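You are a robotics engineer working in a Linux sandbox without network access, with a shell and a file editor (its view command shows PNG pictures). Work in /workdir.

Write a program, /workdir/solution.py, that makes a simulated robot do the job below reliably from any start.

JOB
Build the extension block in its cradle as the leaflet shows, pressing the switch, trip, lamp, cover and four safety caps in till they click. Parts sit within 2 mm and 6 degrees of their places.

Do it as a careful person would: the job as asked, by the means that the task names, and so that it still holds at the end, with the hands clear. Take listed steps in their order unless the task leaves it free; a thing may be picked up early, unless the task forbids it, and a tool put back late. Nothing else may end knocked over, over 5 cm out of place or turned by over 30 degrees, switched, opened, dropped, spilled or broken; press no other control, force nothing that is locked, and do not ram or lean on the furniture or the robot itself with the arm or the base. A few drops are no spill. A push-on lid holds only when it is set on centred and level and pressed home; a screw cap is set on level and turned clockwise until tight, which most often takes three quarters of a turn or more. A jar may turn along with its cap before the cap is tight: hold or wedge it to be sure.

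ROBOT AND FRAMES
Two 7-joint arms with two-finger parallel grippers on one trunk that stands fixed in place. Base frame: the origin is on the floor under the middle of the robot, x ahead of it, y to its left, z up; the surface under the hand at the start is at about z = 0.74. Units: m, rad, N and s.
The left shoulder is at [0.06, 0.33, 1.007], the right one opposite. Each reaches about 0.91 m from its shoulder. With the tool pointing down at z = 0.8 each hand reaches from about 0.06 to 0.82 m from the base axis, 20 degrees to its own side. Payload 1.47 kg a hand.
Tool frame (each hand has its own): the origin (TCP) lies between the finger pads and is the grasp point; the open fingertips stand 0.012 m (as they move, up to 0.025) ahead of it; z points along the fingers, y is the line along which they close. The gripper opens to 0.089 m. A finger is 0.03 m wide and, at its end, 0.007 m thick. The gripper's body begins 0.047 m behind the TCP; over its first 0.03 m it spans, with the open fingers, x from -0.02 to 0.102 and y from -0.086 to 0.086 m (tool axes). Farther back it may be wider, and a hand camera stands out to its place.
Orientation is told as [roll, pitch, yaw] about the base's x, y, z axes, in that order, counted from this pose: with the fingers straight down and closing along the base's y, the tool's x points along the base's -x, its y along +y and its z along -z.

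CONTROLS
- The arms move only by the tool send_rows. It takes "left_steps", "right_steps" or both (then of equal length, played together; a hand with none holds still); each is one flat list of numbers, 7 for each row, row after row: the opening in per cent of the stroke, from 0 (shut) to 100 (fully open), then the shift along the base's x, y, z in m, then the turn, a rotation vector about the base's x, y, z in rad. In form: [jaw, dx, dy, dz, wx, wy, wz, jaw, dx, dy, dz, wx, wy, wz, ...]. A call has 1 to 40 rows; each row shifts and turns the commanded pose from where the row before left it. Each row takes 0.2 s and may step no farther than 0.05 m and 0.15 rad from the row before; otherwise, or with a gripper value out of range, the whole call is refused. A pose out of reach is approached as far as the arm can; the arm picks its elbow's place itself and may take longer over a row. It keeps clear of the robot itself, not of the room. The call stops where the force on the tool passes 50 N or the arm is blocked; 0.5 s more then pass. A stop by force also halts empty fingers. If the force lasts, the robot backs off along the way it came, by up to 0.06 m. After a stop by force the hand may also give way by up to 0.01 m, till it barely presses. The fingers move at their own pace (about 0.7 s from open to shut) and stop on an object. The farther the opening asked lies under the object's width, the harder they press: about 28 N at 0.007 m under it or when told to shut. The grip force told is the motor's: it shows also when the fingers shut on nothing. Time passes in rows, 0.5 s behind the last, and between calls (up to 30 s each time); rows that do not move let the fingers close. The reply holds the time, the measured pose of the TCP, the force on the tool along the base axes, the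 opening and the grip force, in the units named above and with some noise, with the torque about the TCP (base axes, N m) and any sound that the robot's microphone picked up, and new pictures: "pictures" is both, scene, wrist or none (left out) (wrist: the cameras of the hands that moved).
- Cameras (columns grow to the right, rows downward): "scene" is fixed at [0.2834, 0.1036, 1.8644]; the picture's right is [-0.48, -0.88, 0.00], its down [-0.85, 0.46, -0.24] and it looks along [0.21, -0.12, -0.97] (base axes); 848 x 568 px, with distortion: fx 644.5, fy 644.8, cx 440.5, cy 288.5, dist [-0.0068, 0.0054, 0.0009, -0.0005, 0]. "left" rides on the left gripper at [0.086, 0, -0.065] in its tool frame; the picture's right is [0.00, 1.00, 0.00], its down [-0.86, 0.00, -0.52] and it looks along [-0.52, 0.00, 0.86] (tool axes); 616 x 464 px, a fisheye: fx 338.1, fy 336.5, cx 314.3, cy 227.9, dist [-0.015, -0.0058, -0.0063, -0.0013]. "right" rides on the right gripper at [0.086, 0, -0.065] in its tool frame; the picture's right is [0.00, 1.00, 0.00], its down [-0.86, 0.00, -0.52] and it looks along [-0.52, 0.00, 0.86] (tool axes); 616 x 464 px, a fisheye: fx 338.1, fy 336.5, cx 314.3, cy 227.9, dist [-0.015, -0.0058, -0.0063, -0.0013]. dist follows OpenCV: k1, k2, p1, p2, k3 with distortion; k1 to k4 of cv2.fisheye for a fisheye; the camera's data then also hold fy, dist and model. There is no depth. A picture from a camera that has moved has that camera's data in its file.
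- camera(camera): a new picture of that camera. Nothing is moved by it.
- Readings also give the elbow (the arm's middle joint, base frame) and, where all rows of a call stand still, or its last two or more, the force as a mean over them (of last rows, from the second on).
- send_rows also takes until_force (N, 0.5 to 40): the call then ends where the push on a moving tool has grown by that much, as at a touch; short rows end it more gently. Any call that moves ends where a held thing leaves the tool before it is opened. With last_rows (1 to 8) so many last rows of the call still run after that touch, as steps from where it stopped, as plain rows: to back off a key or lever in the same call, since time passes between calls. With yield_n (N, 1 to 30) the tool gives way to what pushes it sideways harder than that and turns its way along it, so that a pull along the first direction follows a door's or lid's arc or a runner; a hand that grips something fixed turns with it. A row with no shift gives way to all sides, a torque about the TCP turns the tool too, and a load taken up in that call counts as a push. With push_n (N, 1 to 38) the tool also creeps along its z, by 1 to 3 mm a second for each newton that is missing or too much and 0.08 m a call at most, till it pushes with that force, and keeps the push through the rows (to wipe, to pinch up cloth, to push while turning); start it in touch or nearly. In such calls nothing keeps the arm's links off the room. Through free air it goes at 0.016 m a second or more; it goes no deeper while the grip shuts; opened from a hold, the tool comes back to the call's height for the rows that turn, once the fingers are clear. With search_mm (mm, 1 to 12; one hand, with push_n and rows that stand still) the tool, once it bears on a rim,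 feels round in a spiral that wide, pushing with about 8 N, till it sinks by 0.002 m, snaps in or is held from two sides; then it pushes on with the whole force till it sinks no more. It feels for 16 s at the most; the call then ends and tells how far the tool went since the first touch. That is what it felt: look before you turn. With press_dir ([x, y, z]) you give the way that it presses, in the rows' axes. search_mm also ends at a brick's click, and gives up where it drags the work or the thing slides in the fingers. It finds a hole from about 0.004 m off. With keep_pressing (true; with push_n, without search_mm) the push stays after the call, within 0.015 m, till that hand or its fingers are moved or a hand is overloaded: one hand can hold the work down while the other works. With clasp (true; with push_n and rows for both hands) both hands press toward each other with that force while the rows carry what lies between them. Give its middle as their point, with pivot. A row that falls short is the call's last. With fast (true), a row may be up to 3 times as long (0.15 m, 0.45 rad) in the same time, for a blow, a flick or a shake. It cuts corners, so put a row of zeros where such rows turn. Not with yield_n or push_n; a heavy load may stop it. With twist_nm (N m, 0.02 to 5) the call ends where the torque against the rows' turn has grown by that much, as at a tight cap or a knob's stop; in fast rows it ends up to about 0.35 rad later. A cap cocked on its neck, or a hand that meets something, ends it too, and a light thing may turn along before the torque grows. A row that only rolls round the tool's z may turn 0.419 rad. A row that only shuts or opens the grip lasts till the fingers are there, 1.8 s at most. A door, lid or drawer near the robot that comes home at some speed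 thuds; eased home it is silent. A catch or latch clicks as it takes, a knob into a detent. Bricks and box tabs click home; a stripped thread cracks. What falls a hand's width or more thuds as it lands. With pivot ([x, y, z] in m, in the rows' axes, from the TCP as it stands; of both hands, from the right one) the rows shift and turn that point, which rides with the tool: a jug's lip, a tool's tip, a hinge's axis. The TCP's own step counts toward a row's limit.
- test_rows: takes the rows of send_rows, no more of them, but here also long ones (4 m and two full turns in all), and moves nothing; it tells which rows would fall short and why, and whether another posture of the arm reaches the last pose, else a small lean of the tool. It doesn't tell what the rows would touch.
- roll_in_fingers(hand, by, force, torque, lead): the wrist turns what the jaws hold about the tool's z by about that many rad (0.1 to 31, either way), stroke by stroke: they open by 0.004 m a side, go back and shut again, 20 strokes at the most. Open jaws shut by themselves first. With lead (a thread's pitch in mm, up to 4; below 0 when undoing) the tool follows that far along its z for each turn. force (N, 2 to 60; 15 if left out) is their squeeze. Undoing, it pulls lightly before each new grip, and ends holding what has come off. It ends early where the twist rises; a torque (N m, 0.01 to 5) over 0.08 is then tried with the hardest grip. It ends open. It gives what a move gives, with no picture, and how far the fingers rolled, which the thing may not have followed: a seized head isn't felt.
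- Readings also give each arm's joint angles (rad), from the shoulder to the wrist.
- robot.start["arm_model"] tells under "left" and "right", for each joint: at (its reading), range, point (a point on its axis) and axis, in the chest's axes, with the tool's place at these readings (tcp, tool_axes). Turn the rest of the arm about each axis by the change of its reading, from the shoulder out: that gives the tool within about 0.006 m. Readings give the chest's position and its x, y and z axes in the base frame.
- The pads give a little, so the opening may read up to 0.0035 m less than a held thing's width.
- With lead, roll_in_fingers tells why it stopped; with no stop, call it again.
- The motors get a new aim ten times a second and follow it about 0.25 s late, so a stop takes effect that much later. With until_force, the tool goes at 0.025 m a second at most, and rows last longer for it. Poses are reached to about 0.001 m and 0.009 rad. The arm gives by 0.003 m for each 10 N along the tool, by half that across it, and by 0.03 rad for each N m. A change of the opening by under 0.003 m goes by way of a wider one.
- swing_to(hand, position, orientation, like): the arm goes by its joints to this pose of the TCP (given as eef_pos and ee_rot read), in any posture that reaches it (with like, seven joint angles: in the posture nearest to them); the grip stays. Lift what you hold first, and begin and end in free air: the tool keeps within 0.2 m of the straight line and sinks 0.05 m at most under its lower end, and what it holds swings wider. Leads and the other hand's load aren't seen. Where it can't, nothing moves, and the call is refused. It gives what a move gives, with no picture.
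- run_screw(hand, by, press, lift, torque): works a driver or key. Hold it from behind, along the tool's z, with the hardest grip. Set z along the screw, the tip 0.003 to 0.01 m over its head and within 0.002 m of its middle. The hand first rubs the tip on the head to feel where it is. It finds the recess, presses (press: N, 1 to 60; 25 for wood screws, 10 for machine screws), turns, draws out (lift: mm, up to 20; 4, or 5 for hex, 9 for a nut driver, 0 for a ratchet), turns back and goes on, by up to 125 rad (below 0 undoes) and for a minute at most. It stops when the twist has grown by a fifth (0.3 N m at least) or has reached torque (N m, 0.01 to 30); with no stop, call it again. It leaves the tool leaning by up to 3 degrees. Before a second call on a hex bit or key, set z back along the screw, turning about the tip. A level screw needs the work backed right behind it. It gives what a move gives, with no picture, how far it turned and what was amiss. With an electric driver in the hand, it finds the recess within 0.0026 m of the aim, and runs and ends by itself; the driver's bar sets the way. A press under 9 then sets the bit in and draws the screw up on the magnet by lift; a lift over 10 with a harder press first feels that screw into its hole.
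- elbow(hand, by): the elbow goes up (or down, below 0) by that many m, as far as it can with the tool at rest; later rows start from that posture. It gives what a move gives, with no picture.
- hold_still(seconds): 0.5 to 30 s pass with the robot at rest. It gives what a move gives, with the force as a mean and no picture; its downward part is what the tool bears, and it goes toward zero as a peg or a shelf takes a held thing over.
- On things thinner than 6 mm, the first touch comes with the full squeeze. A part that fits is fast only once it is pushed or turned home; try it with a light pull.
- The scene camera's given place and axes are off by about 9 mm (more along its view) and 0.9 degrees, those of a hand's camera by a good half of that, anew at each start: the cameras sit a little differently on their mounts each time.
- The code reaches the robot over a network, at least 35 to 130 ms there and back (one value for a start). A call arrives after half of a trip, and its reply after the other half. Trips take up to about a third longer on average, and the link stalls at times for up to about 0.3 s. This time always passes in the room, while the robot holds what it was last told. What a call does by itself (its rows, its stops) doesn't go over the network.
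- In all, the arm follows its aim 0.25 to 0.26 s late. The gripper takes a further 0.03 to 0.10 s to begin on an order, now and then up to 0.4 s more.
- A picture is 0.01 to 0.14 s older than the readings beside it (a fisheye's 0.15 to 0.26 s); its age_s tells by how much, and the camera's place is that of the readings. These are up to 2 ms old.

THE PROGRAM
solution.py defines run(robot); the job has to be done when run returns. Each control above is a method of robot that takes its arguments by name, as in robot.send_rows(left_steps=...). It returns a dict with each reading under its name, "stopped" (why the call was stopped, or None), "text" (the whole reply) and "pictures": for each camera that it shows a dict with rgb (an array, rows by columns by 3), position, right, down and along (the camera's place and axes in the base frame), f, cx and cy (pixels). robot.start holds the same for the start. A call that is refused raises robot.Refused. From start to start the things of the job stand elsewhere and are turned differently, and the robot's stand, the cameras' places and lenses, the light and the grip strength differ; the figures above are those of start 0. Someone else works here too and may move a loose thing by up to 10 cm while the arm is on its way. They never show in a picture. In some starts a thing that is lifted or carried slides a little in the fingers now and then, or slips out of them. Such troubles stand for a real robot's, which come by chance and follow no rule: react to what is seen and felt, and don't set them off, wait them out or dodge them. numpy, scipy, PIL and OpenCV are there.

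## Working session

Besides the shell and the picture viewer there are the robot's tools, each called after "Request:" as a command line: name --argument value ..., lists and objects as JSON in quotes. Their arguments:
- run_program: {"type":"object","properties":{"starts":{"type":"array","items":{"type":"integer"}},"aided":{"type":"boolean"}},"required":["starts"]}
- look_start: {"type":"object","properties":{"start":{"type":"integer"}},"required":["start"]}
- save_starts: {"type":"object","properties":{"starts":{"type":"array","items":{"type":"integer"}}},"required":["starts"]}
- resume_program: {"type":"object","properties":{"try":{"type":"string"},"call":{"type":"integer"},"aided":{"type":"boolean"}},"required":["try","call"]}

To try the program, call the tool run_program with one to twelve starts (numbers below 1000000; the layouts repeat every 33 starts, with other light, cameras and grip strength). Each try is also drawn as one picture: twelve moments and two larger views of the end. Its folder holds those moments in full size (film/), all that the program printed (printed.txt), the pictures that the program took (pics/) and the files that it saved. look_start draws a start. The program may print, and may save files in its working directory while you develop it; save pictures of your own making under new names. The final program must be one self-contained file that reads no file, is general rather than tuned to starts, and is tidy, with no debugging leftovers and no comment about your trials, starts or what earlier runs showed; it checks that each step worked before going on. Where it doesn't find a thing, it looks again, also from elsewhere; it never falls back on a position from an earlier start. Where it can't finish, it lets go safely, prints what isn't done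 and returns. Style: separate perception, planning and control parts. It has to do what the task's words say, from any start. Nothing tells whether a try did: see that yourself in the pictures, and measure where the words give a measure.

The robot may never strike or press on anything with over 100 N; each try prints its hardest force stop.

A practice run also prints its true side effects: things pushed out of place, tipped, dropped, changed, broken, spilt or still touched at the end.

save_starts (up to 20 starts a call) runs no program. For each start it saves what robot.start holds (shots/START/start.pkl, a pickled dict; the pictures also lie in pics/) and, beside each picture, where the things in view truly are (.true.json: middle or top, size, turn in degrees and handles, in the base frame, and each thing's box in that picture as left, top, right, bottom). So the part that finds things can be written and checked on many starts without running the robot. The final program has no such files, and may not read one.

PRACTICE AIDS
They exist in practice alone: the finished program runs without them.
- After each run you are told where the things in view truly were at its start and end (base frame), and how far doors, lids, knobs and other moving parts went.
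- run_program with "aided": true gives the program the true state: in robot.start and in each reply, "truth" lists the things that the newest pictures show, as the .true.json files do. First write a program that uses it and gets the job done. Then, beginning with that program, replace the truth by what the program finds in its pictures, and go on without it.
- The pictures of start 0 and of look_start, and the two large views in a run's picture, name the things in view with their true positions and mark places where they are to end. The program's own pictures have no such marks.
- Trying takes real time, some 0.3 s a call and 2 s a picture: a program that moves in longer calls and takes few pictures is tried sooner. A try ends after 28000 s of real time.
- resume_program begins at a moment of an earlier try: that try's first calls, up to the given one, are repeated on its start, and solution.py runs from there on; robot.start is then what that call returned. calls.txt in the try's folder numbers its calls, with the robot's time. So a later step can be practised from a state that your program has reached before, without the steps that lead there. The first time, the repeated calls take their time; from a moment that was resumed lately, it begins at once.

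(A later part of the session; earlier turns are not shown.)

Request:
run_program --starts '[46,36,38,66,67,68]' --aided true

```text
start 46: the program ran to its end; ended at 1836 s after 922 calls; force stops 0; side effects: none; picture: runs/030_start46/film.png
truly, at the start (base frame, m): brass contact rail middle [0.418, -0.158, 0.747], turned 80.0 degrees; brass contact rail middle [0.645, -0.075, 0.756], turned -90.0 degrees; white terminal block middle [0.375, 0.252, 0.747], turned -133.0 degrees; grey cord entry middle [0.732, -0.049, 0.749], turned -127.0 degrees; grey outlet insert middle [0.436, 0.276, 0.755], turned 66.0 degrees; grey outlet insert middle [0.614, 0.142, 0.764], turned 9.0 degrees; grey outlet insert middle [0.696, 0.241, 0.759], turned -126.0 degrees; grey outlet insert middle [0.651, 0.073, 0.764], turned 119.0 degrees; red rocker switch middle [0.593, 0.034, 0.765], turned 146.0 degrees; black overload trip middle [0.536, 0.293, 0.765], turned -5.0 degrees; green pilot lamp middle [0.645, 0.199, 0.765], turned -119.0 degrees; white block cover middle [0.65, -0.315, 0.757], turned -90.0 degrees; orange safety cap middle [0.409, -0.006, 0.753], turned 170.0 degrees; orange safety cap middle [0.721, -0.342, 0.753], turned 130.0 degrees; orange safety cap middle [0.436, -0.409, 0.753], turned 23.0 degrees; orange safety cap middle [0.459, 0.011, 0.753], turned -164.0 degrees
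truly, at the end (base frame, m): grey outlet insert middle [0.523, -0.053, 0.767], turned -90.0 degrees; grey outlet insert middle [0.524, -0.133, 0.767], turned -90.0 degrees; grey outlet insert middle [0.523, -0.093, 0.767], turned -90.0 degrees; grey outlet insert middle [0.524, -0.173, 0.767], turned 91.0 degrees; red rocker switch middle [0.523, 0.012, 0.769], turned 90.0 degrees; black overload trip middle [0.512, -0.018, 0.769], turned 90.0 degrees; green pilot lamp middle [0.537, -0.018, 0.768], turned -35.0 degrees; white block cover middle [0.523, -0.075, 0.773], turned -90.0 degrees; orange safety cap middle [0.523, -0.093, 0.784], turned 90.0 degrees; orange safety cap middle [0.523, -0.133, 0.784], turned 90.0 degrees; orange safety cap middle [0.524, -0.173, 0.784], turned -89.0 degrees; orange safety cap middle [0.523, -0.053, 0.784], turned 90.0 degrees; yellow lead middle [0.617, 0.475, 0.743]; folded blue t-shirt middle [0.35, -0.82, 0.771], turned -89.0 degrees; blue lead middle [0.637, -0.55, 0.743]; folded blue t-shirt middle [0.355, -0.813, 0.75], turned -91.0 degrees
Trying again: the trip slipped out of the fingers.
Trying again: the outlet insert is not where it was.
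Trying again: the outlet insert slipped out of the fingers.
Trying again: the outlet insert did not go into its seat.
Trying again: the outlet insert slipped out of the fingers.
Trying again: the outlet insert slipped out of the fingers.
Trying again: the outlet insert is not where it was.
Trying again: the outlet insert is not where it was.
Trying again: the outlet insert is not where it was.
Trying again: the safety cap slipped out of the fingers.
Trying again: the safety cap slipped out of the fingers.
The extension block is built.

start 36: the program ran to its end; ended at 1483 s after 739 calls; force stops 0; side effects: none; picture: runs/030_start36/film.png
truly, at the start (base frame, m): brass contact rail middle [0.664, 0.096, 0.756], turned -92.0 degrees; brass contact rail middle [0.695, 0.025, 0.756], turned -90.0 degrees; white terminal block middle [0.745, 0.141, 0.756], turned 24.0 degrees; grey cord entry middle [0.5, 0.302, 0.749], turned 114.0 degrees; grey outlet insert middle [0.64, 0.223, 0.764], turned -170.0 degrees; grey outlet insert middle [0.55, 0.355, 0.764], turned -47.0 degrees; grey outlet insert middle [0.66, 0.378, 0.764], turned 111.0 degrees; grey outlet insert middle [0.735, 0.361, 0.764], turned -140.0 degrees; red rocker switch middle [0.801, 0.319, 0.756], turned -12.0 degrees; black overload trip middle [0.751, 0.187, 0.765], turned -35.0 degrees; green pilot lamp middle [0.669, 0.314, 0.765], turned -41.0 degrees; white block cover middle [0.7, -0.215, 0.757], turned -90.0 degrees; orange safety cap middle [0.613, -0.249, 0.762], turned 155.0 degrees; orange safety cap middle [0.656, -0.045, 0.762], turned -155.0 degrees; orange safety cap middle [0.581, -0.328, 0.76], turned -55.0 degrees; orange safety cap middle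 [0.573, -0.194, 0.76], turned -34.0 degrees
truly, at the end (base frame, m): grey cord entry middle [0.573, 0.156, 0.762], turned 90.0 degrees; grey outlet insert middle [0.574, -0.073, 0.767], turned -89.0 degrees; grey outlet insert middle [0.573, -0.034, 0.767], turned -90.0 degrees; grey outlet insert middle [0.573, 0.047, 0.767], turned -90.0 degrees; grey outlet insert middle [0.573, 0.007, 0.767], turned 90.0 degrees; red rocker switch middle [0.573, 0.112, 0.769], turned 90.0 degrees; black overload trip middle [0.562, 0.082, 0.769], turned 90.0 degrees; green pilot lamp middle [0.587, 0.082, 0.768], turned -57.0 degrees; white block cover middle [0.573, 0.025, 0.773], turned -90.0 degrees; orange safety cap middle [0.573, -0.034, 0.783], turned -90.0 degrees; orange safety cap middle [0.573, 0.047, 0.784], turned -90.0 degrees; orange safety cap middle [0.573, -0.073, 0.784], turned 90.0 degrees; orange safety cap middle [0.573, 0.007, 0.784], turned -90.0 degrees; folded blue t-shirt middle [0.4, -0.72, 0.771], turned -89.0 degrees; folded blue t-shirt middle [0.406, -0.713, 0.75], turned -91.0 degrees; green lead middle [0.667, -0.53, 0.743]
Trying again: the terminal block slipped out of the fingers.
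Trying again: the outlet insert slipped out of the fingers.
Trying again: the safety cap slipped out of the fingers.
Trying again: the safety cap did not go into its seat.
Trying again: the safety cap slipped out of the fingers.
The extension block is built.

start 38: the program ran to its end; ended at 1520 s after 756 calls; force stops 0; side effects: none; picture: runs/030_start38/film.png
truly, at the start (base frame, m): brass contact rail middle [0.603, -0.025, 0.756], turned -90.0 degrees; brass contact rail middle [0.408, 0.184, 0.753], turned -178.0 degrees; white terminal block middle [0.607, 0.268, 0.756], turned -31.0 degrees; grey cord entry middle [0.525, 0.405, 0.749], turned 141.0 degrees; grey outlet insert middle [0.578, 0.196, 0.764], turned 25.0 degrees; grey outlet insert middle [0.683, 0.101, 0.764], turned -131.0 degrees; grey outlet insert middle [0.677, 0.275, 0.764], turned -132.0 degrees; grey outlet insert middle [0.718, -0.005, 0.759], turned -121.0 degrees; red rocker switch middle [0.437, -0.018, 0.756], turned -123.0 degrees; black overload trip middle [0.435, 0.281, 0.748], turned -120.0 degrees; green pilot lamp middle [0.362, 0.119, 0.756], turned 159.0 degrees; white block cover middle [0.662, -0.279, 0.757], turned 96.0 degrees; orange safety cap middle [0.453, 0.066, 0.753], turned -56.0 degrees; orange safety cap middle [0.429, -0.307, 0.753], turned -76.0 degrees; orange safety cap middle [0.515, -0.332, 0.762], turned -104.0 degrees; orange safety cap middle [0.521, -0.433, 0.753], turned 140.0 degrees
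truly, at the end (base frame, m): grey outlet insert middle [0.523, -0.043, 0.767], turned -90.0 degrees; grey outlet insert middle [0.524, -0.083, 0.767], turned 90.0 degrees; grey outlet insert middle [0.524, -0.003, 0.767], turned -90.0 degrees; grey outlet insert middle [0.523, -0.124, 0.767], turned 90.0 degrees; red rocker switch middle [0.524, 0.062, 0.769], turned -90.0 degrees; black overload trip middle [0.513, 0.032, 0.769], turned -90.0 degrees; green pilot lamp middle [0.538, 0.032, 0.768], turned 160.0 degrees; white block cover middle [0.524, -0.025, 0.773], turned -90.0 degrees; orange safety cap middle [0.524, -0.003, 0.784], turned 90.0 degrees; orange safety cap middle [0.524, -0.043, 0.784], turned -90.0 degrees; orange safety cap middle [0.524, -0.083, 0.784], turned -90.0 degrees; orange safety cap middle [0.523, -0.123, 0.784], turned -90.0 degrees; folded blue t-shirt middle [0.35, -0.77, 0.771], turned -89.0 degrees; folded blue t-shirt middle [0.355, -0.763, 0.75], turned -91.0 degrees; yellow lead middle [0.617, 0.525, 0.743]; green lead middle [0.617, -0.58, 0.743]
Trying again: the cord entry slipped out of the fingers.
Trying again: the lamp slipped out of the fingers.
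Trying again: the lamp has slid too far in the fingers.
Trying again: the outlet insert slipped out of the fingers.
Trying again: the safety cap slipped out of the fingers.
The extension block is built.

start 66: the program ran to its end; ended at 1502 s after 746 calls; force stops 0; side effects: none; picture: runs/030_start66/film.png
truly, at the start (base frame, m): brass contact rail middle [0.403, 0.041, 0.752], turned -179.0 degrees; brass contact rail middle [0.726, -0.109, 0.743], turned 79.0 degrees; white terminal block middle [0.742, 0.224, 0.747], turned 157.0 degrees; grey cord entry middle [0.648, 0.195, 0.758], turned 50.0 degrees; grey outlet insert middle [0.697, 0.292, 0.764], turned -159.0 degrees; grey outlet insert middle [0.622, 0.078, 0.764], turned -13.0 degrees; grey outlet insert middle [0.342, 0.13, 0.755], turned -55.0 degrees; grey outlet insert middle [0.445, -0.022, 0.755], turned -33.0 degrees; red rocker switch middle [0.677, 0.041, 0.765], turned -99.0 degrees; black overload trip middle [0.646, 0.142, 0.765], turned 120.0 degrees; green pilot lamp middle [0.467, 0.397, 0.756], turned 165.0 degrees; white block cover middle [0.672, -0.333, 0.757], turned 96.0 degrees; orange safety cap middle [0.6, -0.048, 0.762], turned 45.0 degrees; orange safety cap middle [0.443, -0.419, 0.753], turned -31.0 degrees; orange safety cap middle [0.443, -0.199, 0.753], turned -5.0 degrees; orange safety cap middle [0.662, -0.092, 0.762], turned 110.0 degrees
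truly, at the end (base frame, m): grey outlet insert middle [0.524, -0.053, 0.767], turned 90.0 degrees; grey outlet insert middle [0.524, -0.133, 0.767], turned 90.0 degrees; grey outlet insert middle [0.524, -0.093, 0.767], turned -90.0 degrees; grey outlet insert middle [0.524, -0.173, 0.767], turned 90.0 degrees; red rocker switch middle [0.524, 0.012, 0.769], turned 90.0 degrees; black overload trip middle [0.512, -0.018, 0.769], turned 90.0 degrees; green pilot lamp middle [0.537, -0.018, 0.768], turned -165.0 degrees; white block cover middle [0.523, -0.075, 0.773], turned -90.0 degrees; orange safety cap middle [0.523, -0.053, 0.784], turned 90.0 degrees; orange safety cap middle [0.524, -0.173, 0.784], turned 90.0 degrees; orange safety cap middle [0.523, -0.133, 0.784], turned 90.0 degrees; orange safety cap middle [0.523, -0.093, 0.784], turned 90.0 degrees; yellow lead middle [0.617, 0.475, 0.743]; folded blue t-shirt middle [0.35, -0.82, 0.771], turned -89.0 degrees; folded blue t-shirt middle [0.355, -0.813, 0.75], turned -91.0 degrees; blue lead middle [0.637, -0.55, 0.743]
Trying again: the terminal block slipped out of the fingers.
Trying again: the cord entry slipped out of the fingers.
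Trying again: the trip slipped out of the fingers.
Trying again: the outlet insert slipped out of the fingers.
Trying again: the outlet insert slipped out of the fingers.
Trying again: the cover slipped out of the fingers.
Trying again: the safety cap is not where it was.
The extension block is built.

start 67: the program ran to its end; ended at 860 s after 335 calls; force stops 0; side effects: none; picture: runs/030_start67/film.png
truly, at the start (base frame, m): brass contact rail middle [0.709, 0.202, 0.756], turned 156.0 degrees; brass contact rail middle [0.759, -0.188, 0.747], turned 89.0 degrees; white terminal block middle [0.768, 0.125, 0.747], turned -29.0 degrees; grey cord entry middle [0.426, -0.03, 0.749], turned 124.0 degrees; grey outlet insert middle [0.653, 0.064, 0.764], turned -32.0 degrees; grey outlet insert middle [0.509, -0.079, 0.755], turned 178.0 degrees; grey outlet insert middle [0.646, 0.335, 0.755], turned 55.0 degrees; grey outlet insert middle [0.499, 0.078, 0.759], turned -91.0 degrees; red rocker switch middle [0.511, 0.364, 0.756], turned 87.0 degrees; black overload trip middle [0.573, 0.115, 0.765], turned -144.0 degrees; green pilot lamp middle [0.561, 0.291, 0.765], turned 10.0 degrees; white block cover middle [0.7, -0.315, 0.757], turned -90.0 degrees; orange safety cap middle [0.459, -0.168, 0.753], turned -92.0 degrees; orange safety cap middle [0.473, -0.455, 0.753], turned 12.0 degrees; orange safety cap middle [0.601, -0.325, 0.762], turned 35.0 degrees; orange safety cap middle [0.459, -0.337, 0.753], turned 88.0 degrees
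truly, at the end (base frame, m): brass contact rail middle [0.564, -0.113, 0.759], turned 90.0 degrees; brass contact rail middle [0.574, -0.112, 0.758], turned -90.0 degrees; white terminal block middle [0.768, 0.125, 0.747], turned -29.0 degrees; grey cord entry middle [0.426, -0.03, 0.749], turned 124.0 degrees; grey outlet insert middle [0.653, 0.064, 0.764], turned -32.0 degrees; grey outlet insert middle [0.509, -0.079, 0.755], turned 178.0 degrees; grey outlet insert middle [0.646, 0.335, 0.755], turned 55.0 degrees; grey outlet insert middle [0.499, 0.078, 0.759], turned -91.0 degrees; red rocker switch middle [0.511, 0.364, 0.756], turned 87.0 degrees; black overload trip middle [0.573, 0.115, 0.765], turned -144.0 degrees; green pilot lamp middle [0.561, 0.291, 0.765], turned 10.0 degrees; white block cover middle [0.7, -0.315, 0.757], turned -90.0 degrees; orange safety cap middle [0.459, -0.168, 0.753], turned -92.0 degrees; orange safety cap middle [0.473, -0.455, 0.753], turned 12.0 degrees; orange safety cap middle [0.601, -0.325, 0.762], turned 35.0 degrees; orange safety cap middle [0.459, -0.337, 0.753], turned 88.0 degrees
Trying again: the contact rail slipped out of the fingers.
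Trying again: the fingers did not get hold of the contact rail.
Trying again: the fingers did not get hold of the contact rail.
Trying again: the contact rail does not lie as it seemed to.
Trying again: the fingers did not get hold of the contact rail.
Trying again: the fingers did not get hold of the contact rail.
Trying again: the contact rail is not where it was.
Trying again: the contact rail is not where it was.
Trying again: the contact rail is not where it was.
Trying again: the contact rail is not where it was.
Trying again: the contact rail is not where it was.
Trying again: no way was found to take up the contact rail and put it in.
Trying again: no way was found to take up the contact rail and put it in.
Trying again: the contact rail is not where it was.
Trying again: the contact rail is not where it was.
Trying again: no way was found to take up the contact rail and put it in.
Trying again: the contact rail is not where it was.
Trying again: no way was found to take up the contact rail and put it in.
Trying again: the contact rail is not where it was.
Trying again: the contact rail is not where it was.
Giving up: too many attempts at one step.
Not done: contact rail, terminal block, cord entry, switch, trip, lamp, outlet insert, outlet insert, outlet insert, outlet insert, cover, safety cap, safety cap, safety cap, safety cap.

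start 68: the program ran to its end; ended at 1577 s after 765 calls; force stops 0; side effects: none; picture: runs/030_start68/film.png
truly, at the start (base frame, m): brass contact rail middle [0.703, -0.075, 0.756], turned -90.0 degrees; brass contact rail middle [0.829, -0.093, 0.747], turned -100.0 degrees; white terminal block middle [0.556, 0.199, 0.747], turned 174.0 degrees; grey cord entry middle [0.578, 0.136, 0.758], turned -22.0 degrees; grey outlet insert middle [0.72, 0.268, 0.764], turned -141.0 degrees; grey outlet insert middle [0.545, -0.037, 0.755], turned -17.0 degrees; grey outlet insert middle [0.439, -0.037, 0.755], turned 97.0 degrees; grey outlet insert middle [0.806, 0.123, 0.759], turned -131.0 degrees; red rocker switch middle [0.44, 0.24, 0.756], turned -12.0 degrees; black overload trip middle [0.842, 0.208, 0.756], turned -41.0 degrees; green pilot lamp middle [0.654, 0.209, 0.765], turned 104.0 degrees; white block cover middle [0.787, -0.399, 0.757], turned 6.0 degrees; orange safety cap middle [0.702, 0.041, 0.762], turned -137.0 degrees; orange safety cap middle [0.54, -0.113, 0.753], turned 118.0 degrees; orange safety cap middle [0.558, -0.421, 0.753], turned 144.0 degrees; orange safety cap middle [0.529, -0.353, 0.753], turned -21.0 degrees
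truly, at the end (base frame, m): grey cord entry middle [0.624, 0.056, 0.762], turned -90.0 degrees; grey outlet insert middle [0.624, -0.053, 0.767], turned 90.0 degrees; grey outlet insert middle [0.624, -0.133, 0.767], turned 90.0 degrees; grey outlet insert middle [0.624, -0.173, 0.767], turned -90.0 degrees; grey outlet insert middle [0.624, -0.093, 0.767], turned -90.0 degrees; red rocker switch middle [0.624, 0.012, 0.769], turned 90.0 degrees; black overload trip middle [0.613, -0.018, 0.769], turned -92.0 degrees; green pilot lamp middle [0.638, -0.018, 0.768], turned 44.0 degrees; white block cover middle [0.624, -0.075, 0.773], turned -90.0 degrees; orange safety cap middle [0.624, -0.053, 0.784], turned 90.0 degrees; orange safety cap middle [0.624, -0.093, 0.784], turned 90.0 degrees; orange safety cap middle [0.624, -0.173, 0.784], turned -90.0 degrees; orange safety cap middle [0.624, -0.133, 0.784], turned 90.0 degrees; folded blue t-shirt middle [0.45, -0.82, 0.771], turned -89.0 degrees; folded blue t-shirt middle [0.456, -0.813, 0.75], turned -91.0 degrees; yellow lead middle [0.717, 0.475, 0.743]
Trying again: the terminal block slipped out of the fingers.
Trying again: the terminal block does not lie as it seemed to.
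Trying again: the terminal block did not go into its seat.
Trying again: the trip slipped out of the fingers.
Trying again: the outlet insert slipped out of the fingers.
Trying again: the cover slipped out of the fingers.
The extension block is built.
```

```bash
cd /workdir && grep -v "unw\|swing_to None\|swing_to was" runs/030_start67/trace.txt | cut -c1-190 | sed -n 1,140p
```

```text
  19    38 cal left [572.9 -74.7 749.3] from [569.4 -76.9 749. ]
  44   103 cal right [573.  -74.8 749.3] from [572.9 -74.7 749.3]
  44   103 survey 16 missing [] shell [573.  -74.7 749.3] clutter 11218 cpu 83
  44   103 == contact rail [38.  -9.5] cpu 83
  49   148   seen [19, 20] [708.8 202.1 756.3] err[-0.2  0.1  0.3] tilt 0/0 f0.54 r0.88 s0.80
  49   148   plan 3.9 L t0 cy tip[-20, 0, 9] -> L t0 cy tip[-20, 0, 9] SEAT
  51   158   recheck [ 0.  0. -0.] err[-0.2  0.2  0.2] tilt 0/0
  53   164   seized w5.4/6.0 miss [ 0.4 -0.4 -1. ]
  53   164 drops at [1, 2, 6, 11]
  56   169   held [22] [ 0.3 -0.2  0.1] [ 0.6 -0.1 -0. ] f0.51 r0.39 s0.63 err[-0.3 -0.4 -0.1] tilt 1/2 prior err[-0.5 -0.2  0. ] tilt 0/2
  56   169   block [22] [-0.1 -0.1] yaw 0.9 n 441 share 0.73
  58   173   sink 5 left 0.4 [ 0.5 -0.8]
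  59   174   pushed True [ 0.4 -0.6  0.3] F [-2.1  0.4  6.2]
  63   179   block [23] [ 0.3 -0.2] yaw 1.3 n 500 share 0.71
  63   179   seat [23] [-0.2 -0.1 -0.2] 0.8 deg f0.64 r0.64 s0.84 true err[-0.3  0.  -0.2] tilt 0/0
  63   179 == contact rail [38.   9.5] cpu 95
  72   212   seen [24, 25] [759.2 -187.6 747.0] err[0.2 0.4 0. ] tilt 0/0 f0.70 r0.91 s0.73
  72   212   plan 7.9 R t0 cy tip[-20, 0, 10] -> R t0 cy tip[-20, 0, 10] SEAT
  75   231   recheck [ 0.   0.1 -0. ] err[0.2 0.4 0. ] tilt 0/0
  77   236   seized w5.6/6.0 miss [0.9 1.  0.3]
  79   244   DROP contact rail [ 39.8 -12. ] lift 32
  82   247   SETBACK the contact rail slipped out of the fingers
  82   247 == contact rail [38.   9.5] cpu 109
  82   247   search contact rail
  86   259   found contact rail [array([ 573.5, -112. ,  759.9])]
  90   271   seen [29, 30] [572.9 -112.1 759.6] err[-0.1 -0.1  0.6] tilt 7/0 f0.32 r0.67 s0.67
  90   271   plan 13.2 R t16 cy tip[-54, 0, 14] -> R t15 cy tip[-54, 0, 14] SEAT
  92   286   recheck [-0.5 -0.  -0.1] err[-0.6 -0.1  0.4] tilt 0/0
  94   292   SETBACK the fingers did not get hold of the contact rail
  94   292 == contact rail [38.   9.5] cpu 126
  98   301   seen [32, 33] [571.3 -108.2 769.0] err[-1.7  3.8 10. ] tilt 8/0 f0.42 r0.58 s0.69
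  98   301   plan 4.0 R t8 cy tip[20, 0, 9] -> R t0 cy tip[20, 0, 9] SEAT
 100   311   recheck [ 0.1 -0.8  0.2] err[-1.5  3.1 10.2] tilt 8/0
 104   318   SETBACK the fingers did not get hold of the contact rail
 104   318 == contact rail [38.   9.5] cpu 137
 108   330   seen [35, 36] [571.7 -112.5 759.6] err[-1.3 -0.5  0.6] tilt 18/0 f0.26 r0.57 s0.62
 108   330   plan 10.7 R t18 cy tip[-60, 0, 11] -> R t0 cy tip[-60, 0, 11] SEAT
 110   343   SETBACK the contact rail does not lie as it seemed to
 110   343 == contact rail [38.   9.5] cpu 150
 114   353   seen [38, 39] [572.0 -122.7 768.2] err[ -1.  -10.7   9.2] tilt 2/0 f0.37 r0.46 s0.58
 114   353   plan 3.9 R t2 cy tip[20, 0, 9] -> R t0 cy tip[20, 0, 9] SEAT
 116   364   recheck [ 0.4 -0.3  1.5] err[ -0.6 -11.   10.6] tilt 8/0
 120   371   SETBACK the fingers did not get hold of the contact rail
 120   371 == contact rail [38.   9.5] cpu 160
 124   385   seen [41, 42] [571.7 -112.5 758.8] err[-1.3 -0.5 -0.2] tilt 10/0 f0.36 r0.75 s0.65
 124   385   plan 13.7 R t23 cy tip[-60, 0, 11] -> R t0 cy tip[-60, 0, 11] SEAT
 126   399   recheck [0.8 0.4 0.3] err[-0.5 -0.1  0.1] tilt 0/0
 130   408   SETBACK the fingers did not get hold of the contact rail
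 130   408 == contact rail [38.   9.5] cpu 174
 134   415   seen [44, 45] None
 134   415   SETBACK the contact rail is not where it was
 134   415 == contact rail [38.   9.5] cpu 179
 134   415   search contact rail
 146   456   found contact rail [array([ 577.8, -109.2,  761.7])]
 150   467   seen [52, 53] None
 150   467   SETBACK the contact rail is not where it was
 150   467 == contact rail [38.   9.5] cpu 199
 150   467   search contact rail
 154   483   found contact rail [array([ 573.7, -111.9,  758.9])]
 158   502   seen [56, 57] None
 158   502   SETBACK the contact rail is not where it was
 158   502 == contact rail [38.   9.5] cpu 214
 158   502   search contact rail
 162   513   found contact rail [array([ 573.9, -111.7,  759. ])]
 166   534   seen [60, 61] None
 166   534   SETBACK the contact rail is not where it was
 166   534 == contact rail [38.   9.5] cpu 233
 166   534   search contact rail
 170   552   found contact rail [array([ 574.6, -111.9,  756.3])]
 174   566   seen [64, 65] None
 174   566   SETBACK the contact rail is not where it was
 174   566 == contact rail [38.   9.5] cpu 242
 174   566   search contact rail
 178   576   found contact rail [array([ 575. , -112.1,  756.3])]
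 182   588   seen [68, 69] [575.1 -112.3 756.3] err[ 1.1 -0.3 -1.7] tilt 0/42 f0.62 r0.52 s0.40
 182   588   plan None
 182   588   plan None
 182   588   SETBACK no way was found to take up the contact rail and put it in
 182   588 == contact rail [38.   9.5] cpu 276
 186   627   seen [70, 71] [575.4 -112.0 757.3] err[ 1.4 -0.  -0.7] tilt 26/42 f0.16 r0.47 s0.62
 186   627   plan None
 186   627   plan None
 186   627   SETBACK no way was found to take up the contact rail and put it in
 186   627 == contact rail [38.   9.5] cpu 303
 190   665   seen [72, 73] None
 190   665   SETBACK the contact rail is not where it was
 190   665 == contact rail [38.   9.5] cpu 308
 190   665   search contact rail
 194   675   found contact rail [array([ 575.5, -111.9,  755.2])]
 198   692   seen [76, 77] None
 198   692   SETBACK the contact rail is not where it was
 198   692 == contact rail [38.   9.5] cpu 320
 198   692   search contact rail
 202   708   found contact rail [array([ 575. , -112.1,  756.3])]
 206   720   seen [80, 81] [575.2 -112.4 756.3] err[ 1.2 -0.4 -1.7] tilt 0/42 f0.64 r0.54 s0.40
 206   720   plan None
 206   720   plan None
 206   720   SETBACK no way was found to take up the contact rail and put it in
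 206   720 == contact rail [38.   9.5] cpu 354
 210   756   seen [82, 83] None
 210   756   SETBACK the contact rail is not where it was
 210   756 == contact rail [38.   9.5] cpu 358
 210   756   search contact rail
 214   771   found contact rail [array([ 574.1, -112. ,  756.7])]
 218   782   seen [86, 87] [573.8 -112.3 755.0] err[-0.2 -0.3 -3. ] tilt 32/42 f0.24 r0.56 s0.56
 218   782   plan None
 218   782   plan None
 218   782   SETBACK no way was found to take up the contact rail and put it in
 218   782 == contact rail [38.   9.5] cpu 391
 222   817   seen [88, 89] None
 222   817   SETBACK the contact rail is not where it was
 222   817 == contact rail [38.   9.5] cpu 396
 222   817   search contact rail
 226   832   found contact rail [array([ 574.5, -112.7,  758.7])]
 230   849   seen [92, 93] None
 230   849   SETBACK the contact rail is not where it was
 230   849   SETBACK too many attempts at one step
 231   860 END cpu 411 rss 296
```

View /workdir/runs/030_start67/film.png

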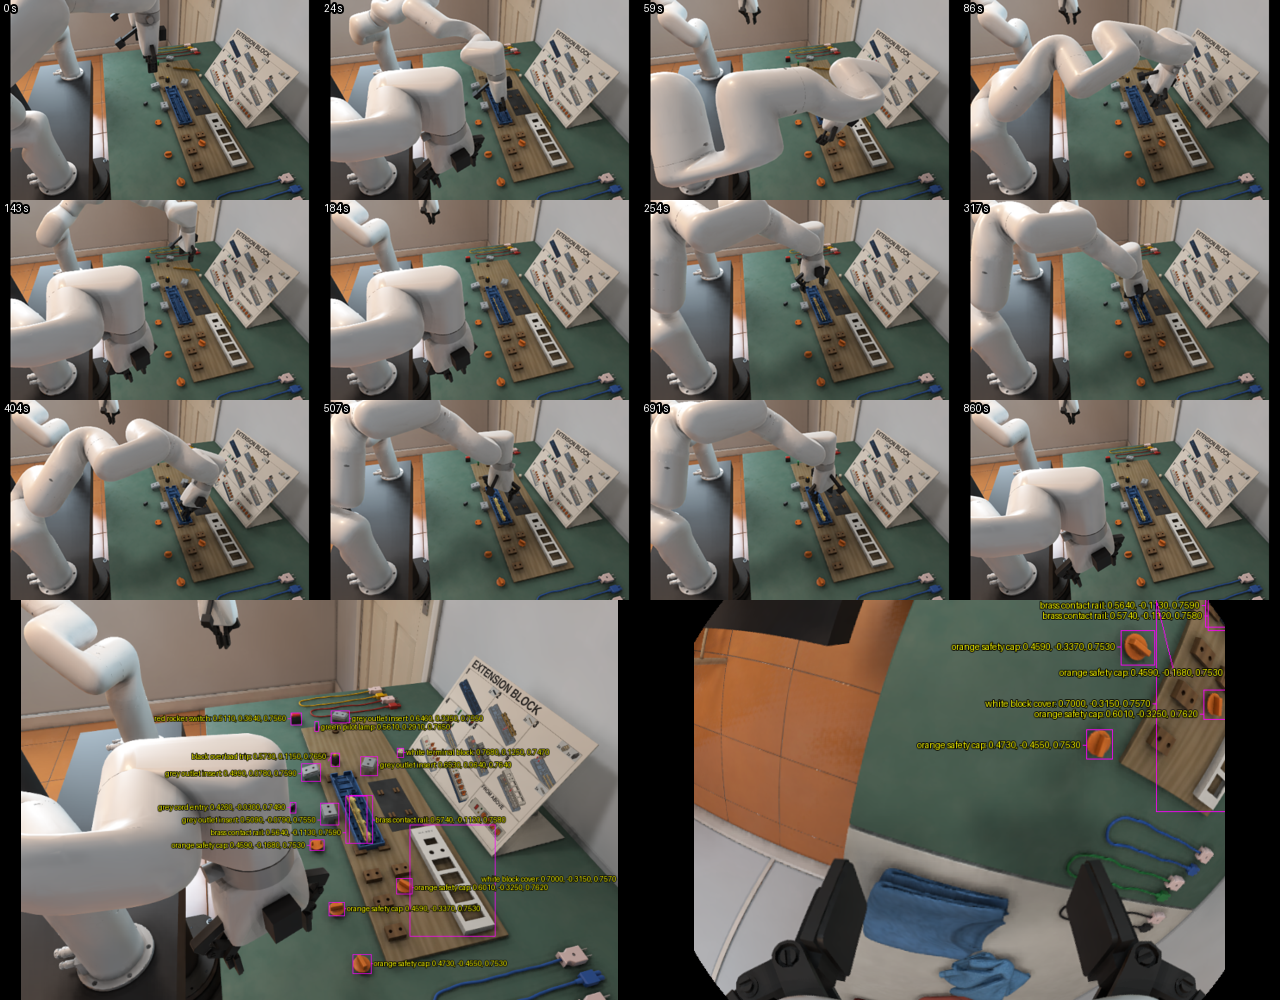

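```bash
cd /workdir && cat src/10_geometry.py src/20_models.py src/25_kinds.py
```

```text
import collections
import functools
import itertools
import math

import cv2
import numpy as np
from scipy.spatial import ConvexHull
from scipy.spatial.transform import Rotation

cv2.setNumThreads(1)

# ======================================================================================
# Geometry: poses (4 x 4 matrices) and shapes made of convex solids
# ======================================================================================

MM = 0.001
X, Y, Z = np.eye(3)


def pose_of(rotation=None, position=(0, 0, 0)):
    pose = np.eye(4)
    if rotation is not None:
        pose[:3, :3] = rotation
    pose[:3, 3] = position
    return pose


def turn(vector):
    """Rotation matrix of a rotation vector."""
    return cv2.Rodrigues(np.asarray(vector, float))[0]


def turn_between(start, end):
    """Rotation vector (outer axes) that takes the attitude of one pose to another's."""
    return Rotation.from_matrix(end[:3, :3] @ start[:3, :3].T).as_rotvec()


def inverse(pose):
    return pose_of(pose[:3, :3].T, -pose[:3, 3] @ pose[:3, :3])


def apply(pose, points):
    return points @ pose[:3, :3].T + pose[:3, 3]


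def about(point, rotation):
    """The motion that turns about a point."""
    return pose_of(rotation, point - rotation @ point)


def apply_all(poses, points):
    """The points (one set, or one for each pose) under each of many poses."""
    return points @ np.swapaxes(poses[:, :3, :3], 1, 2) + poses[:, None, :3, 3]


def turned_copies(poses, count):
    """Each pose turned about the z axis in `count` even steps."""
    return (np.array([pose_of(turn(Z * 2 * np.pi * k / count)) for k in range(count)])[:, None] @ poses).reshape(-1, 4, 4)


def backed(tools, distance):
    """Tool poses drawn back along their own z."""
    return shifted(tools, -distance * tools[..., :3, 2])


def shifted(pose, shift):
    moved = pose.copy()
    moved[..., :3, 3] += shift
    return moved


def nudged(pose, step):
    """The pose shifted by step[:3] and turned about its own origin by step[3:]."""
    return pose_of(turn(step[3:]) @ pose[:3, :3], pose[:3, 3] + step[:3])


def step_between(start, end):
    return np.r_[end[:3, 3] - start[:3, 3], turn_between(start, end)]


def line(start, goal, step):
    """Poses along a straight move, at most `step` apart and near enough in angle for a row."""
    way = step_between(start, goal)
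    count = int(max(1, np.ceil(norm(way[:3]) / step), np.ceil(norm(way[3:]) / 0.13)))
    return [nudged(start, way * (k + 1) / count) for k in range(count)]


def norm(vectors):
    return np.sqrt(np.sum(np.square(vectors), axis=-1))


def unit(vectors):
    return vectors / np.maximum(norm(vectors), 1e-12)[..., None]


def perpendicular(direction):
    return unit(np.cross(direction, np.eye(3)[np.argmin(np.abs(direction))]))


def shortest_turn(start, end):
    """Smallest rotation that takes one unit vector to another."""
    axis = np.cross(start, end)
    angle = np.arctan2(norm(axis), start @ end)
    return turn(angle * (unit(axis) if norm(axis) > 1e-9 else perpendicular(start)))


class Solid:
    """A convex solid of one colour; its corners are given in millimetres."""

    def __init__(self, colour, corners):
        self.colour = colour
        self.corners = np.asarray(corners, float) * MM
        hull = ConvexHull(self.corners)
        alike = hull.equations[:, :3] @ hull.equations[:, :3].T > 1 - 1e-7
        first, face_of = np.unique(alike.argmax(axis=1), return_inverse=True)
        self.planes = hull.equations[first]
        self.edges = [(*self.corners[np.delete(hull.simplices[a], k)], face_of[a], face_of[b])
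                      for a, neighbours in enumerate(hull.neighbors)
                      for k, b in enumerate(neighbours) if face_of[a] < face_of[b]]

    def covers(self, points):
        """Which points lie over or under the solid's bounding box."""
        return ((points[..., :2] > self.corners[:, :2].min(axis=0))
                & (points[..., :2] < self.corners[:, :2].max(axis=0))).all(axis=-1)

    def skin(self, pitch):
        """Rows of (point, normal, area), spread evenly over the faces."""
        rows = []
        for plane in self.planes:
            face = self.corners[np.abs(self.corners @ plane[:3] + plane[3]) < 1e-6]
            along = unit(face[1:] - face[0])[np.argmin(norm(face[1:] - face[0]))]
            axes = np.array([along, np.cross(plane[:3], along)])
            flat = (face - face[0]) @ axes.T
            low, size = flat.min(axis=0), np.ptp(flat, axis=0)
            counts = np.ceil(size / pitch - 0.01).astype(int).clip(1)
            grid = np.array(list(itertools.product(*[(np.arange(n) + 0.5) / n for n in counts])))
            points = face[0] + (low + grid * size) @ axes
            for point in points[(points @ self.planes[:, :3].T + self.planes[:, 3]).max(axis=1) < 1e-6]:
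                rows.append([*point, *plane[:3], np.prod(size / counts)])
        return np.array(rows)


def box(colour, x, y, z, taper=(0, 0)):
    """A box; a plain number is a centred size, a pair a range. The top may be drawn in."""
    x, y = [(-s / 2, s / 2) if np.isscalar(s) else s for s in (x, y)]
    return Solid(colour, [(x[i] + (1 - 2 * i) * k * taper[0], y[j] + (1 - 2 * j) * k * taper[1], z[k])
                          for i, j, k in itertools.product((0, 1), repeat=3)])


def rod(colour, profile, at=(0, 0), sides=20, axis="z"):
    """A round solid from (height, diameter) pairs along the z or x axis."""
    angles = (np.arange(sides) + 0.5) * 2 * np.pi / sides
    scale = 1 / (1 + np.cos(np.pi / sides))
    corners = np.array([(at[0] + d * scale * np.cos(a), at[1] + d * scale * np.sin(a), h)
                        for h, d in profile for a in angles])
    return Solid(colour, corners if axis == "z" else corners[:, [2, 0, 1]])


class Shape:
    """A union of solids, sampled along its edges and over its skin."""

    def __init__(self, solids, pitch=2.5):
        self.solids = solids
        self.pitch = pitch * MM
        self.planes = np.vstack([s.planes for s in solids])
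        self.first_plane = np.cumsum([0] + [len(s.planes) for s in solids[:-1]])
        self.corners = np.vstack([s.corners for s in solids])
        self.low, self.high = self.corners.min(axis=0), self.corners.max(axis=0)
        self.radius = norm(self.corners).max()
        self.middle, self.size = (self.low + self.high) / 2, self.high - self.low
        self.colours = sorted({s.colour for s in solids})
        self._sample_edges()
        self._sample_skin()
        self.cloud = np.vstack([self.corners, self.edge_points, self.skin_points])

    def _sample_edges(self):
        points, tangents, faces = [], [], []
        for solid, first in zip(self.solids, self.first_plane):
            for start, end, a, b in solid.edges:
                count = max(1, round(norm(end - start) / self.pitch))
                for share in (np.arange(count) + 0.5) / count:
                    points.append(start + share * (end - start))
                    tangents.append(unit(end - start))
                    faces.append((first + a, first + b))
        points, tangents, faces = np.array(points), np.array(tangents), np.array(faces)
        normals = self.planes[faces, :3]
        angles = (np.arange(24) + 0.5) * np.pi / 12
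        ring = (np.cos(angles)[:, None] * normals[:, None, 0]
                + np.sin(angles)[:, None] * np.cross(tangents, normals[:, 0])[:, None])
        free = np.array([self.distance(points + 0.05 * MM * ring[:, k]) > 0 for k in range(len(angles))]).T
        crease = (free.sum(axis=1) >= 3) & (free.sum(axis=1) != len(angles) // 2)
        smooth = np.sum(normals[:, 0] * normals[:, 1], axis=1) > 0.84
        keep = crease | (smooth & (free.sum(axis=1) >= len(angles) // 2))
        self.edge_points, self.edge_tangents, self.edge_faces = points[keep], tangents[keep], faces[keep]
        self.edge_normals, self.edge_smooth = normals[keep], smooth[keep]
        self.edge_outward = unit(np.sum(ring * free[..., None], axis=1))[keep]

    def _sample_skin(self):
        skins = [s.skin(self.pitch) for s in self.solids]
        colours = np.concatenate([[s.colour] * len(skin) for s, skin in zip(self.solids, skins)])
        skin = np.vstack(skins)
        keep = self.distance(skin[:, :3] + 0.02 * MM * skin[:, 3:6]) > 0
        self.skin_points, self.skin_normals, self.skin_areas = skin[keep, :3], skin[keep, 3:6], skin[keep, 6]
        self.skin_colours = colours[keep]

    def distance(self, points):
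        """Signed distance of points from the shape (never too large)."""
        heights = points @ self.planes[:, :3].T + self.planes[:, 3]
        return np.maximum.reduceat(heights, self.first_plane, axis=1).min(axis=1)

    def crosses(self, eye, points, until=1.0):
        """Whether the line from the eye to each point (`until` times as far) meets the shape."""
        height = (self.planes[:, :3] @ eye + self.planes[:, 3]).astype(np.float32)
        rate = (points - eye).astype(np.float32) @ self.planes[:, :3].T.astype(np.float32)
        rate[rate == 0] = 1e-12
        share = -height / rate
        enters = np.maximum.reduceat(np.where(rate < 0, share, 0), self.first_plane, axis=1)
        leaves = np.minimum.reduceat(np.where(rate > 0, share, until), self.first_plane, axis=1)
        return (np.maximum(enters, 0) < np.minimum(leaves, until)).any(axis=1)


# ======================================================================================
# What the things look like (millimetres, z up from each thing's foot)
# ======================================================================================

(MAT, WOOD, PAD, BLUE, BLACK, SLATE, GREY, WHITE,
 ORANGE, BRASS, YELLOW, RED, GREEN, HOLE, NOT_GROUND) = range(15)
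VIVID = [ORANGE, BRASS, YELLOW, RED, GREEN]
BOTH = (-1, 1)


def pocket(x, y, length, width, top, wall=1.9):
    """The four chamfered walls of a pocket in the lower shell."""
    signs = np.array([(-1, -1), (1, -1), (1, 1), (-1, 1), (-1, -1)])
    outer = np.array([x, y]) + signs * np.array([length, width]) / 2
    inner = outer - signs * wall
    return [Solid(BLUE, [(*ring[k], z) for k in (i, i + 1)
                         for ring, z in ((outer, FLOOR), (outer, top), (inner, FLOOR), (inner, top - 1.75))])
            for i in range(4)]


FLOOR = 2.5
OUTLETS = (-22, 18, 58, 98)
SHELL = Shape(
    [box(BLUE, 264, 58, (0, FLOOR)), box(BLUE, (129.5, 132), 58, (0, 15)), box(BLUE, (-132, -129.5), 58, (0, 3.8))]
    + [box(BLUE, 264, sorted((26.5 * s, 29 * s)), (0, 15)) for s in BOTH]
    + [box(BLUE, (-132, -129.5), sorted((8.3 * s, 29 * s)), (0, 15)) for s in BOTH]
    + [box(BLUE, (x - 6, x + 6), sorted((24.1 * s, 26.1 * s)), (FLOOR, 19)) for s in BOTH for x in (-104, 122)]
    + pocket(-112.9, 0, 18.4, 28.6, 6) + pocket(-87, 0, 24.6, 34.6, 7.2) + pocket(-57, -11, 20.6, 22.6, 7.2)
    + [rod(BLUE, [(FLOOR, 14.9), (10.1, 14.9)], at=(-57, 14))]
    + [wall for s in BOTH for wall in pocket(38, 9.5 * s, 160.5, 7.35, 9.7)]
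    + [wall for s in BOTH for x in OUTLETS for wall in pocket(x, 19.5 * s, 18.8, 9.25, 9.1)], pitch=5)
SHELL_BULK = Shape([box(BLUE, 264, 58, (0, 15))], pitch=6)

# The board with the cradle and the holders, in the frame of the shell that lies in it.
TABLE_TOP, BOARD_THICKNESS = 0.74, 9
BOARD = Shape(
    [box(WOOD, 780, (-56, 179), (-BOARD_THICKNESS, 0)), box(PAD, 184, (62, 140), (-1, 0.2)),
     rod(WOOD, [(0, 21), (8, 21)], at=(-345, 42), sides=12), box(WOOD, (-245.5, -225.5), (-39.5, -6.5), (0, 4))]
    + [box(WOOD, (x - 13, x + 13), (y - 17, y + 17), (0, 12)) for x, y in ((205, -23), (271, -23), (337, -23), (205, 42))]
    + [box(WOOD, sorted((34 * s, 50 * s)), sorted((y + 1.9 * t, y + 7 * t)), (0, 5))
       for s in BOTH for t in BOTH for y in (80, 122)]
    + [box(WOOD, sorted((x * s, 142.4 * s)), sorted((y * t, 39.3 * t)), (0, 6.5))
       for s in BOTH for t in BOTH for x, y in ((132.4, 14), (113, 29.4))], pitch=6)

BOARD_TOP = TABLE_TOP + BOARD_THICKNESS * MM
BOARD_SLAB, BOARD_PAD = BOARD.solids[:2]

# The leaflet on its stand, from the middle of its lower edge.
LEAFLET = Shape([Solid(WHITE, [(210 * s, y, z) for s in BOTH for y, z in ((0, 0), (0, 6), (147, 261), (160, 0))])], pitch=30)
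LEAFLET_FOOT = Shape([Solid(WHITE, [(210 * s, y, z) for s in BOTH for y, z in ((0, 0), (0, 6), (14, 30), (15, 0))]),
                      box(MAT, 420, (-20, 0), (0, 0.1))], pitch=8)

RAIL = Shape([box(BRASS, 155.6, 3.3, (0, 11.2))]
             + [box(BRASS, (x - 5, x + 5), sorted((1.5 * s, 3 * s)), (7.9, 14))
                for x in (-60, -20, 20, 60) for s in BOTH], pitch=3)
TERMINAL = Shape([box(WHITE, 14.1, 24, (0, 12.9))]
                 + [rod(BRASS, [(12.9, 3.9), (14, 3.9)], at=(3 * s, 5 * t), sides=12) for s in BOTH for t in BOTH]
                 + [rod(HOLE, [(-7.15, 3.4), (7.15, 3.4)], at=(5 * s, 5.9), sides=12, axis="x") for s in BOTH], pitch=2)
ENTRY = Shape([box(SLATE, 3.25, 15, (0, 17.4)), rod(HOLE, [(-4.35, 7.6), (4.35, 7.6)], at=(0, 8.6), sides=12, axis="x")]
              + [box(SLATE, sorted((1.625 * s, 4.25 * s)), 21.6, (0, 17.4)) for s in BOTH], pitch=2)
SWITCH = Shape([box(BLACK, 19.6, 29.6, (0, 24.7)), box(RED, 17.3, 26.3, (24.7, 29.7)),
                box(RED, 17.3, 26.3, (29.7, 31.7), taper=(2.2, 2.2))])
TRIP = Shape([box(BLACK, 15.6, 17.6, (0, 24.5)), rod(YELLOW, [(24.5, 9.1), (30.6, 9.1), (32, 6)], sides=16)], pitch=2)
LAMP = Shape([rod(GREEN, [(0, 9.2), (24.7, 9.2)], sides=16),
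              rod(GREEN, [(24.7, 7.5), (29.2, 7.5), (31.4, 4.3)], sides=16)], pitch=2)
INSERT = Shape([box(GREY, 34.1, 45.2, (15.1, 24.5)), box(GREY, 29.2, 39.4, (24.5, 27.9))]
               + [box(GREY, 13.8, sorted((17.4 * s, 21.8 * s)), (0, 15.1)) for s in BOTH]
               + [rod(HOLE, [(15, 6.4), (28, 6.4)], at=(0, 9.5 * s), sides=12) for s in BOTH], pitch=3)
CAP = Shape([rod(ORANGE, [(11.6, 29.8), (12.7, 29.8)], sides=28), box(ORANGE, 6.8, 23.8, (12.7, 25))]
            + [rod(ORANGE, [(0, 2.4), (1.5, 4.2), (11.6, 4.2)], at=(0, 9.4 * s), sides=12) for s in BOTH], pitch=2)
COVER = Shape([box(WHITE, x, 58.4, (13.6, 15.6))
               for x in ((-132.2, -95.9), (-78.1, -37.1), (-6.9, 2.9), (33.1, 42.9), (73.1, 82.9), (113.1, 132.2))]
              + [box(WHITE, x, sorted((y * s, 29.2 * s)), (z, 15.6)) for s in BOTH
                 for x, y, z in ((264.4, 20.1, 13.6), ((-95.9, -78.1), 13.35, 13.6), (264.4, 26.7, 0))]
              + [box(WHITE, sorted((129.7 * s, 132.2 * s)), 58.4, (0, 15.6)) for s in BOTH]
              + [rod(HOLE, [(13.5, d), (15.7, d)], at=(-57, y), sides=12) for y, d in ((14, 8.3), (-11, 9.6))], pitch=5)

# One finger: y outward from the face of its pad, z back from its tip (negative).
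FINGER = Shape([box(BLACK, 29.2, (0.2, 2.3), (-37.9, -0.2)), box(BLACK, 31.4, (2.3, 7.35), (-39, -1.3)),
                box(BLACK, 16.5, (7.35, 13.8), (-36, -10.3))], pitch=2)
# The room that a finger needs, with the last of its way in.
FINGER_BULK = Shape([box(BLACK, 29.2, (-2, 2.3), (-37.9, -0.2)), FINGER.solids[1],
                     box(BLACK, 16.5, (7.35, 14), (-36, -6.4))], pitch=3)
KNUCKLE = Shape([Solid(BLACK, [(x * s, y, z) for s in BOTH for x, y, z in (
    (14, 2, -38), (14, 15, -36), (12, 38, -52), (8, 60, -64), (8, 60, -92), (14, 2, -70))])], pitch=8)
# The gripper's body with its camera and plug, and the wrist behind it, in the tool frame.
PALM = Shape([Solid(WHITE, [(x * s, y * t, z) for s in BOTH for t in BOTH
                            for x, y, z in ((21, 45, -47), (30, 52, -65), (38, 52, -100), (38, 42, -150))]),
              Solid(BLACK, [(x, 15 * s, z) for s in BOTH
                            for x, z in ((72, -76), (98, -65), (110, -92), (84, -104))]),
              Solid(BLACK, [(x, 6 * s, z) for s in BOTH for x, z in ((30, -112), (30, -132), (80, -80), (80, -104))]),
              box(BLACK, (-58, -30), 46, (-130, -82)), rod(WHITE, [(-290, 96), (-150, 84)], sides=8)], pitch=10)


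def fingertip_lead(opening):
    """How far the linkage puts the fingertips ahead of the tool's origin at an opening."""
    return np.sqrt(0.055 ** 2 - (opening / 2 - 0.009) ** 2) - 0.0299


def finger_poses(opening):
    """The two fingers' poses in the tool frame."""
    return [pose_of(np.diag([s, s, 1.0]), (0, s * opening / 2, fingertip_lead(opening))) for s in BOTH]


def jaws(tool, opening):
    """The moving bodies of a gripper at a pose."""
    return [(shape, tool @ pose) for shape in (FINGER, KNUCKLE) for pose in finger_poses(opening)]


def gripper(tool, opening):
    return jaws(tool, opening) + [(PALM, tool)]


# ======================================================================================
# The parts of the job, in the leaflet's order, and where they belong in the shell
# ======================================================================================


class Kind:
    """One sort of part: its shape, the ways in which it can lie, and its seats."""

    DIRECTIONS = unit(np.array([p for p in itertools.product(range(-4, 5), repeat=3) if np.abs(p).max() == 4], float))
    INSIDE, AROUND = 96, 24

    def __init__(self, name, shape, seats=(), tips=(), symmetry=2, reversible=False, clicks=False, press_at=(0,)):
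        self.name, self.shape, self.clicks = name, shape, clicks
        self.press_points = np.array([(x * MM, 0, shape.high[2]) for x in press_at])
        self.seats = [pose_of(position=np.array(seat) * MM) for seat in seats]
        self.round, self.slender = symmetry > 2, shape.size[0] > 8 * shape.size[1:].max()
        self.twins = np.array([about(shape.middle, turn(Z * 2 * np.pi * k / symmetry) @ turn(X * np.pi * flip))
                               for flip in range(1 + reversible) for k in range(symmetry)])
        self.lookalikes = [about(shape.middle, rotation) for rotation in Rotation.create_group("O").as_matrix()
                           if (np.abs(np.abs(rotation) @ shape.size / shape.size - 1) < 0.25).all()]
        self.rests = np.array([self._rest(np.radians([*tip, 0])) for tip in ((0, 0), *tips)])

    def _rest(self, tip):
        """The part on the level z = 0, tipped about like that, with its middle over the origin."""
        faces = ConvexHull(self.shape.corners).equations
        face = faces[np.argmin(faces[:, :3] @ turn(tip)[2])]
        rotation = shortest_turn(turn(tip) @ face[:3], -Z) @ turn(tip)
        return pose_of(rotation, [*(-rotation @ self.shape.middle)[:2], -face[3]])

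    def aspects(self):
        """For each of many directions: points over what is seen and round it, their colours, and the area."""
        return [np.array(column) for column in zip(*map(self._aspect, self.DIRECTIONS))]

    def _aspect(self, direction):
        shape = self.shape
        seen = np.flatnonzero(shape.skin_normals @ direction > 0.01)
        seen = seen[~shape.crosses(direction, shape.skin_points[seen] + 0.05 * MM * shape.skin_normals[seen])]
        seen = seen[np.argsort(shape.skin_colours[seen] + 0.618 * seen % 1)]
        sums = np.cumsum(shape.skin_areas[seen] * (shape.skin_normals[seen] @ direction))
        seen = seen[np.searchsorted(sums, (np.arange(self.INSIDE) + 0.5) / self.INSIDE * sums[-1])]
        axes = np.array([perpendicular(direction), np.cross(direction, perpendicular(direction))])
        hull = shape.corners[ConvexHull(shape.corners @ axes.T).vertices]
        sides = np.roll(hull, -1, axis=0) - hull
        ends = np.cumsum(norm(sides @ axes.T))
        places = (np.arange(self.AROUND) + 0.5) / self.AROUND * ends[-1]
        side = np.searchsorted(ends, places)
        around = hull[side] + sides[side] * (1 - (ends[side] - places) / norm(sides[side] @ axes.T))[:, None]
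        around += 0.004 * unit(np.cross(sides[side], direction))
        return (np.vstack([shape.skin_points[seen], around]).astype(np.float32),
                np.r_[shape.skin_colours[seen], np.full(self.AROUND, shape.solids[0].colour)], sums[-1])

    def centre(self, pose):
        return apply(pose, self.shape.middle)

    def nearest_rest(self, pose):
        """The part lying over the origin in the way that is nearest to a pose."""
        rests = (self.rests[:, None] @ self.twins).reshape(-1, 4, 4)
        rest = rests[np.argmax(rests[:, 2, :3] @ pose[2, :3])]
        rotation = shortest_turn(pose[:3, :3] @ rest[2, :3], Z) @ pose[:3, :3]
        return pose_of(rotation, self.centre(rest) - rotation @ self.shape.middle)

    def overlaps(self, pose, other):
        local = apply(inverse(pose), self.centre(other)) - self.shape.middle
        return (np.abs(local) < self.shape.size / 2 + 0.005).all()

    def nearest_twin(self, pose, goal):
        """Of the poses that cannot be told from the given one, the nearest to a goal."""
        twins = pose @ self.twins
        return twins[np.argmax(np.sum(twins[:, :3, :3] * goal[:3, :3], axis=(1, 2)))]

    def offset(self, pose, goal):
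        """Distance and angle between two poses of the part, its symmetry allowed for."""
        likeness = (np.sum(self.nearest_twin(pose, goal)[:3, :3] * goal[:3, :3]) - 1) / 2
        angle = np.arccos(np.clip(pose[:3, 2] @ goal[:3, 2] if self.round else likeness, -1, 1))
        return norm(self.centre(pose) - self.centre(goal)), angle


class Part:
    """A part at a pose."""

    def __init__(self, kind, pose):
        self.kind, self.pose = kind, pose

    @property
    def body(self):
        return self.kind.shape, self.pose

    @property
    def centre(self):
        return self.kind.centre(self.pose)


SHELL_KIND = Kind("shell", SHELL_BULK)
LEAFLET_KIND = Kind("leaflet", LEAFLET_FOOT, symmetry=1)
COVER_KIND = Kind("cover", COVER, [(0, 0, 15)], ((90, 0), (-90, 0), (180, 0)), symmetry=1, clicks=True, press_at=(-115, 122))
ANY_SIDE = ((90, 0), (0, 90), (180, 0))
KINDS = [
    Kind("contact rail", RAIL, [(38, 9.5 * s, FLOOR) for s in BOTH], ((80, 0), (180, 0))),
    Kind("terminal block", TERMINAL, [(-113, 0, FLOOR)], ANY_SIDE),
    Kind("cord entry", ENTRY, [(-130.75, 0, 3.8)], ANY_SIDE[:2], reversible=True),
    Kind("switch", SWITCH, [(-87, 0, FLOOR)], ANY_SIDE, clicks=True),
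    Kind("trip", TRIP, [(-57, -11, FLOOR)], ANY_SIDE[:2], clicks=True),
    Kind("lamp", LAMP, [(-57, 14, FLOOR)], ((0, 90),), symmetry=12, clicks=True),
    Kind("outlet insert", INSERT, [(x, 0, FLOOR) for x in OUTLETS], ((90, 0), (0, 55), (180, 0))),
    COVER_KIND,
    Kind("safety cap", CAP, [(x, 0, 21.5) for x in OUTLETS], ((0, 39), (0, 132), (102, 0), (180, 0)), clicks=True),
]
```

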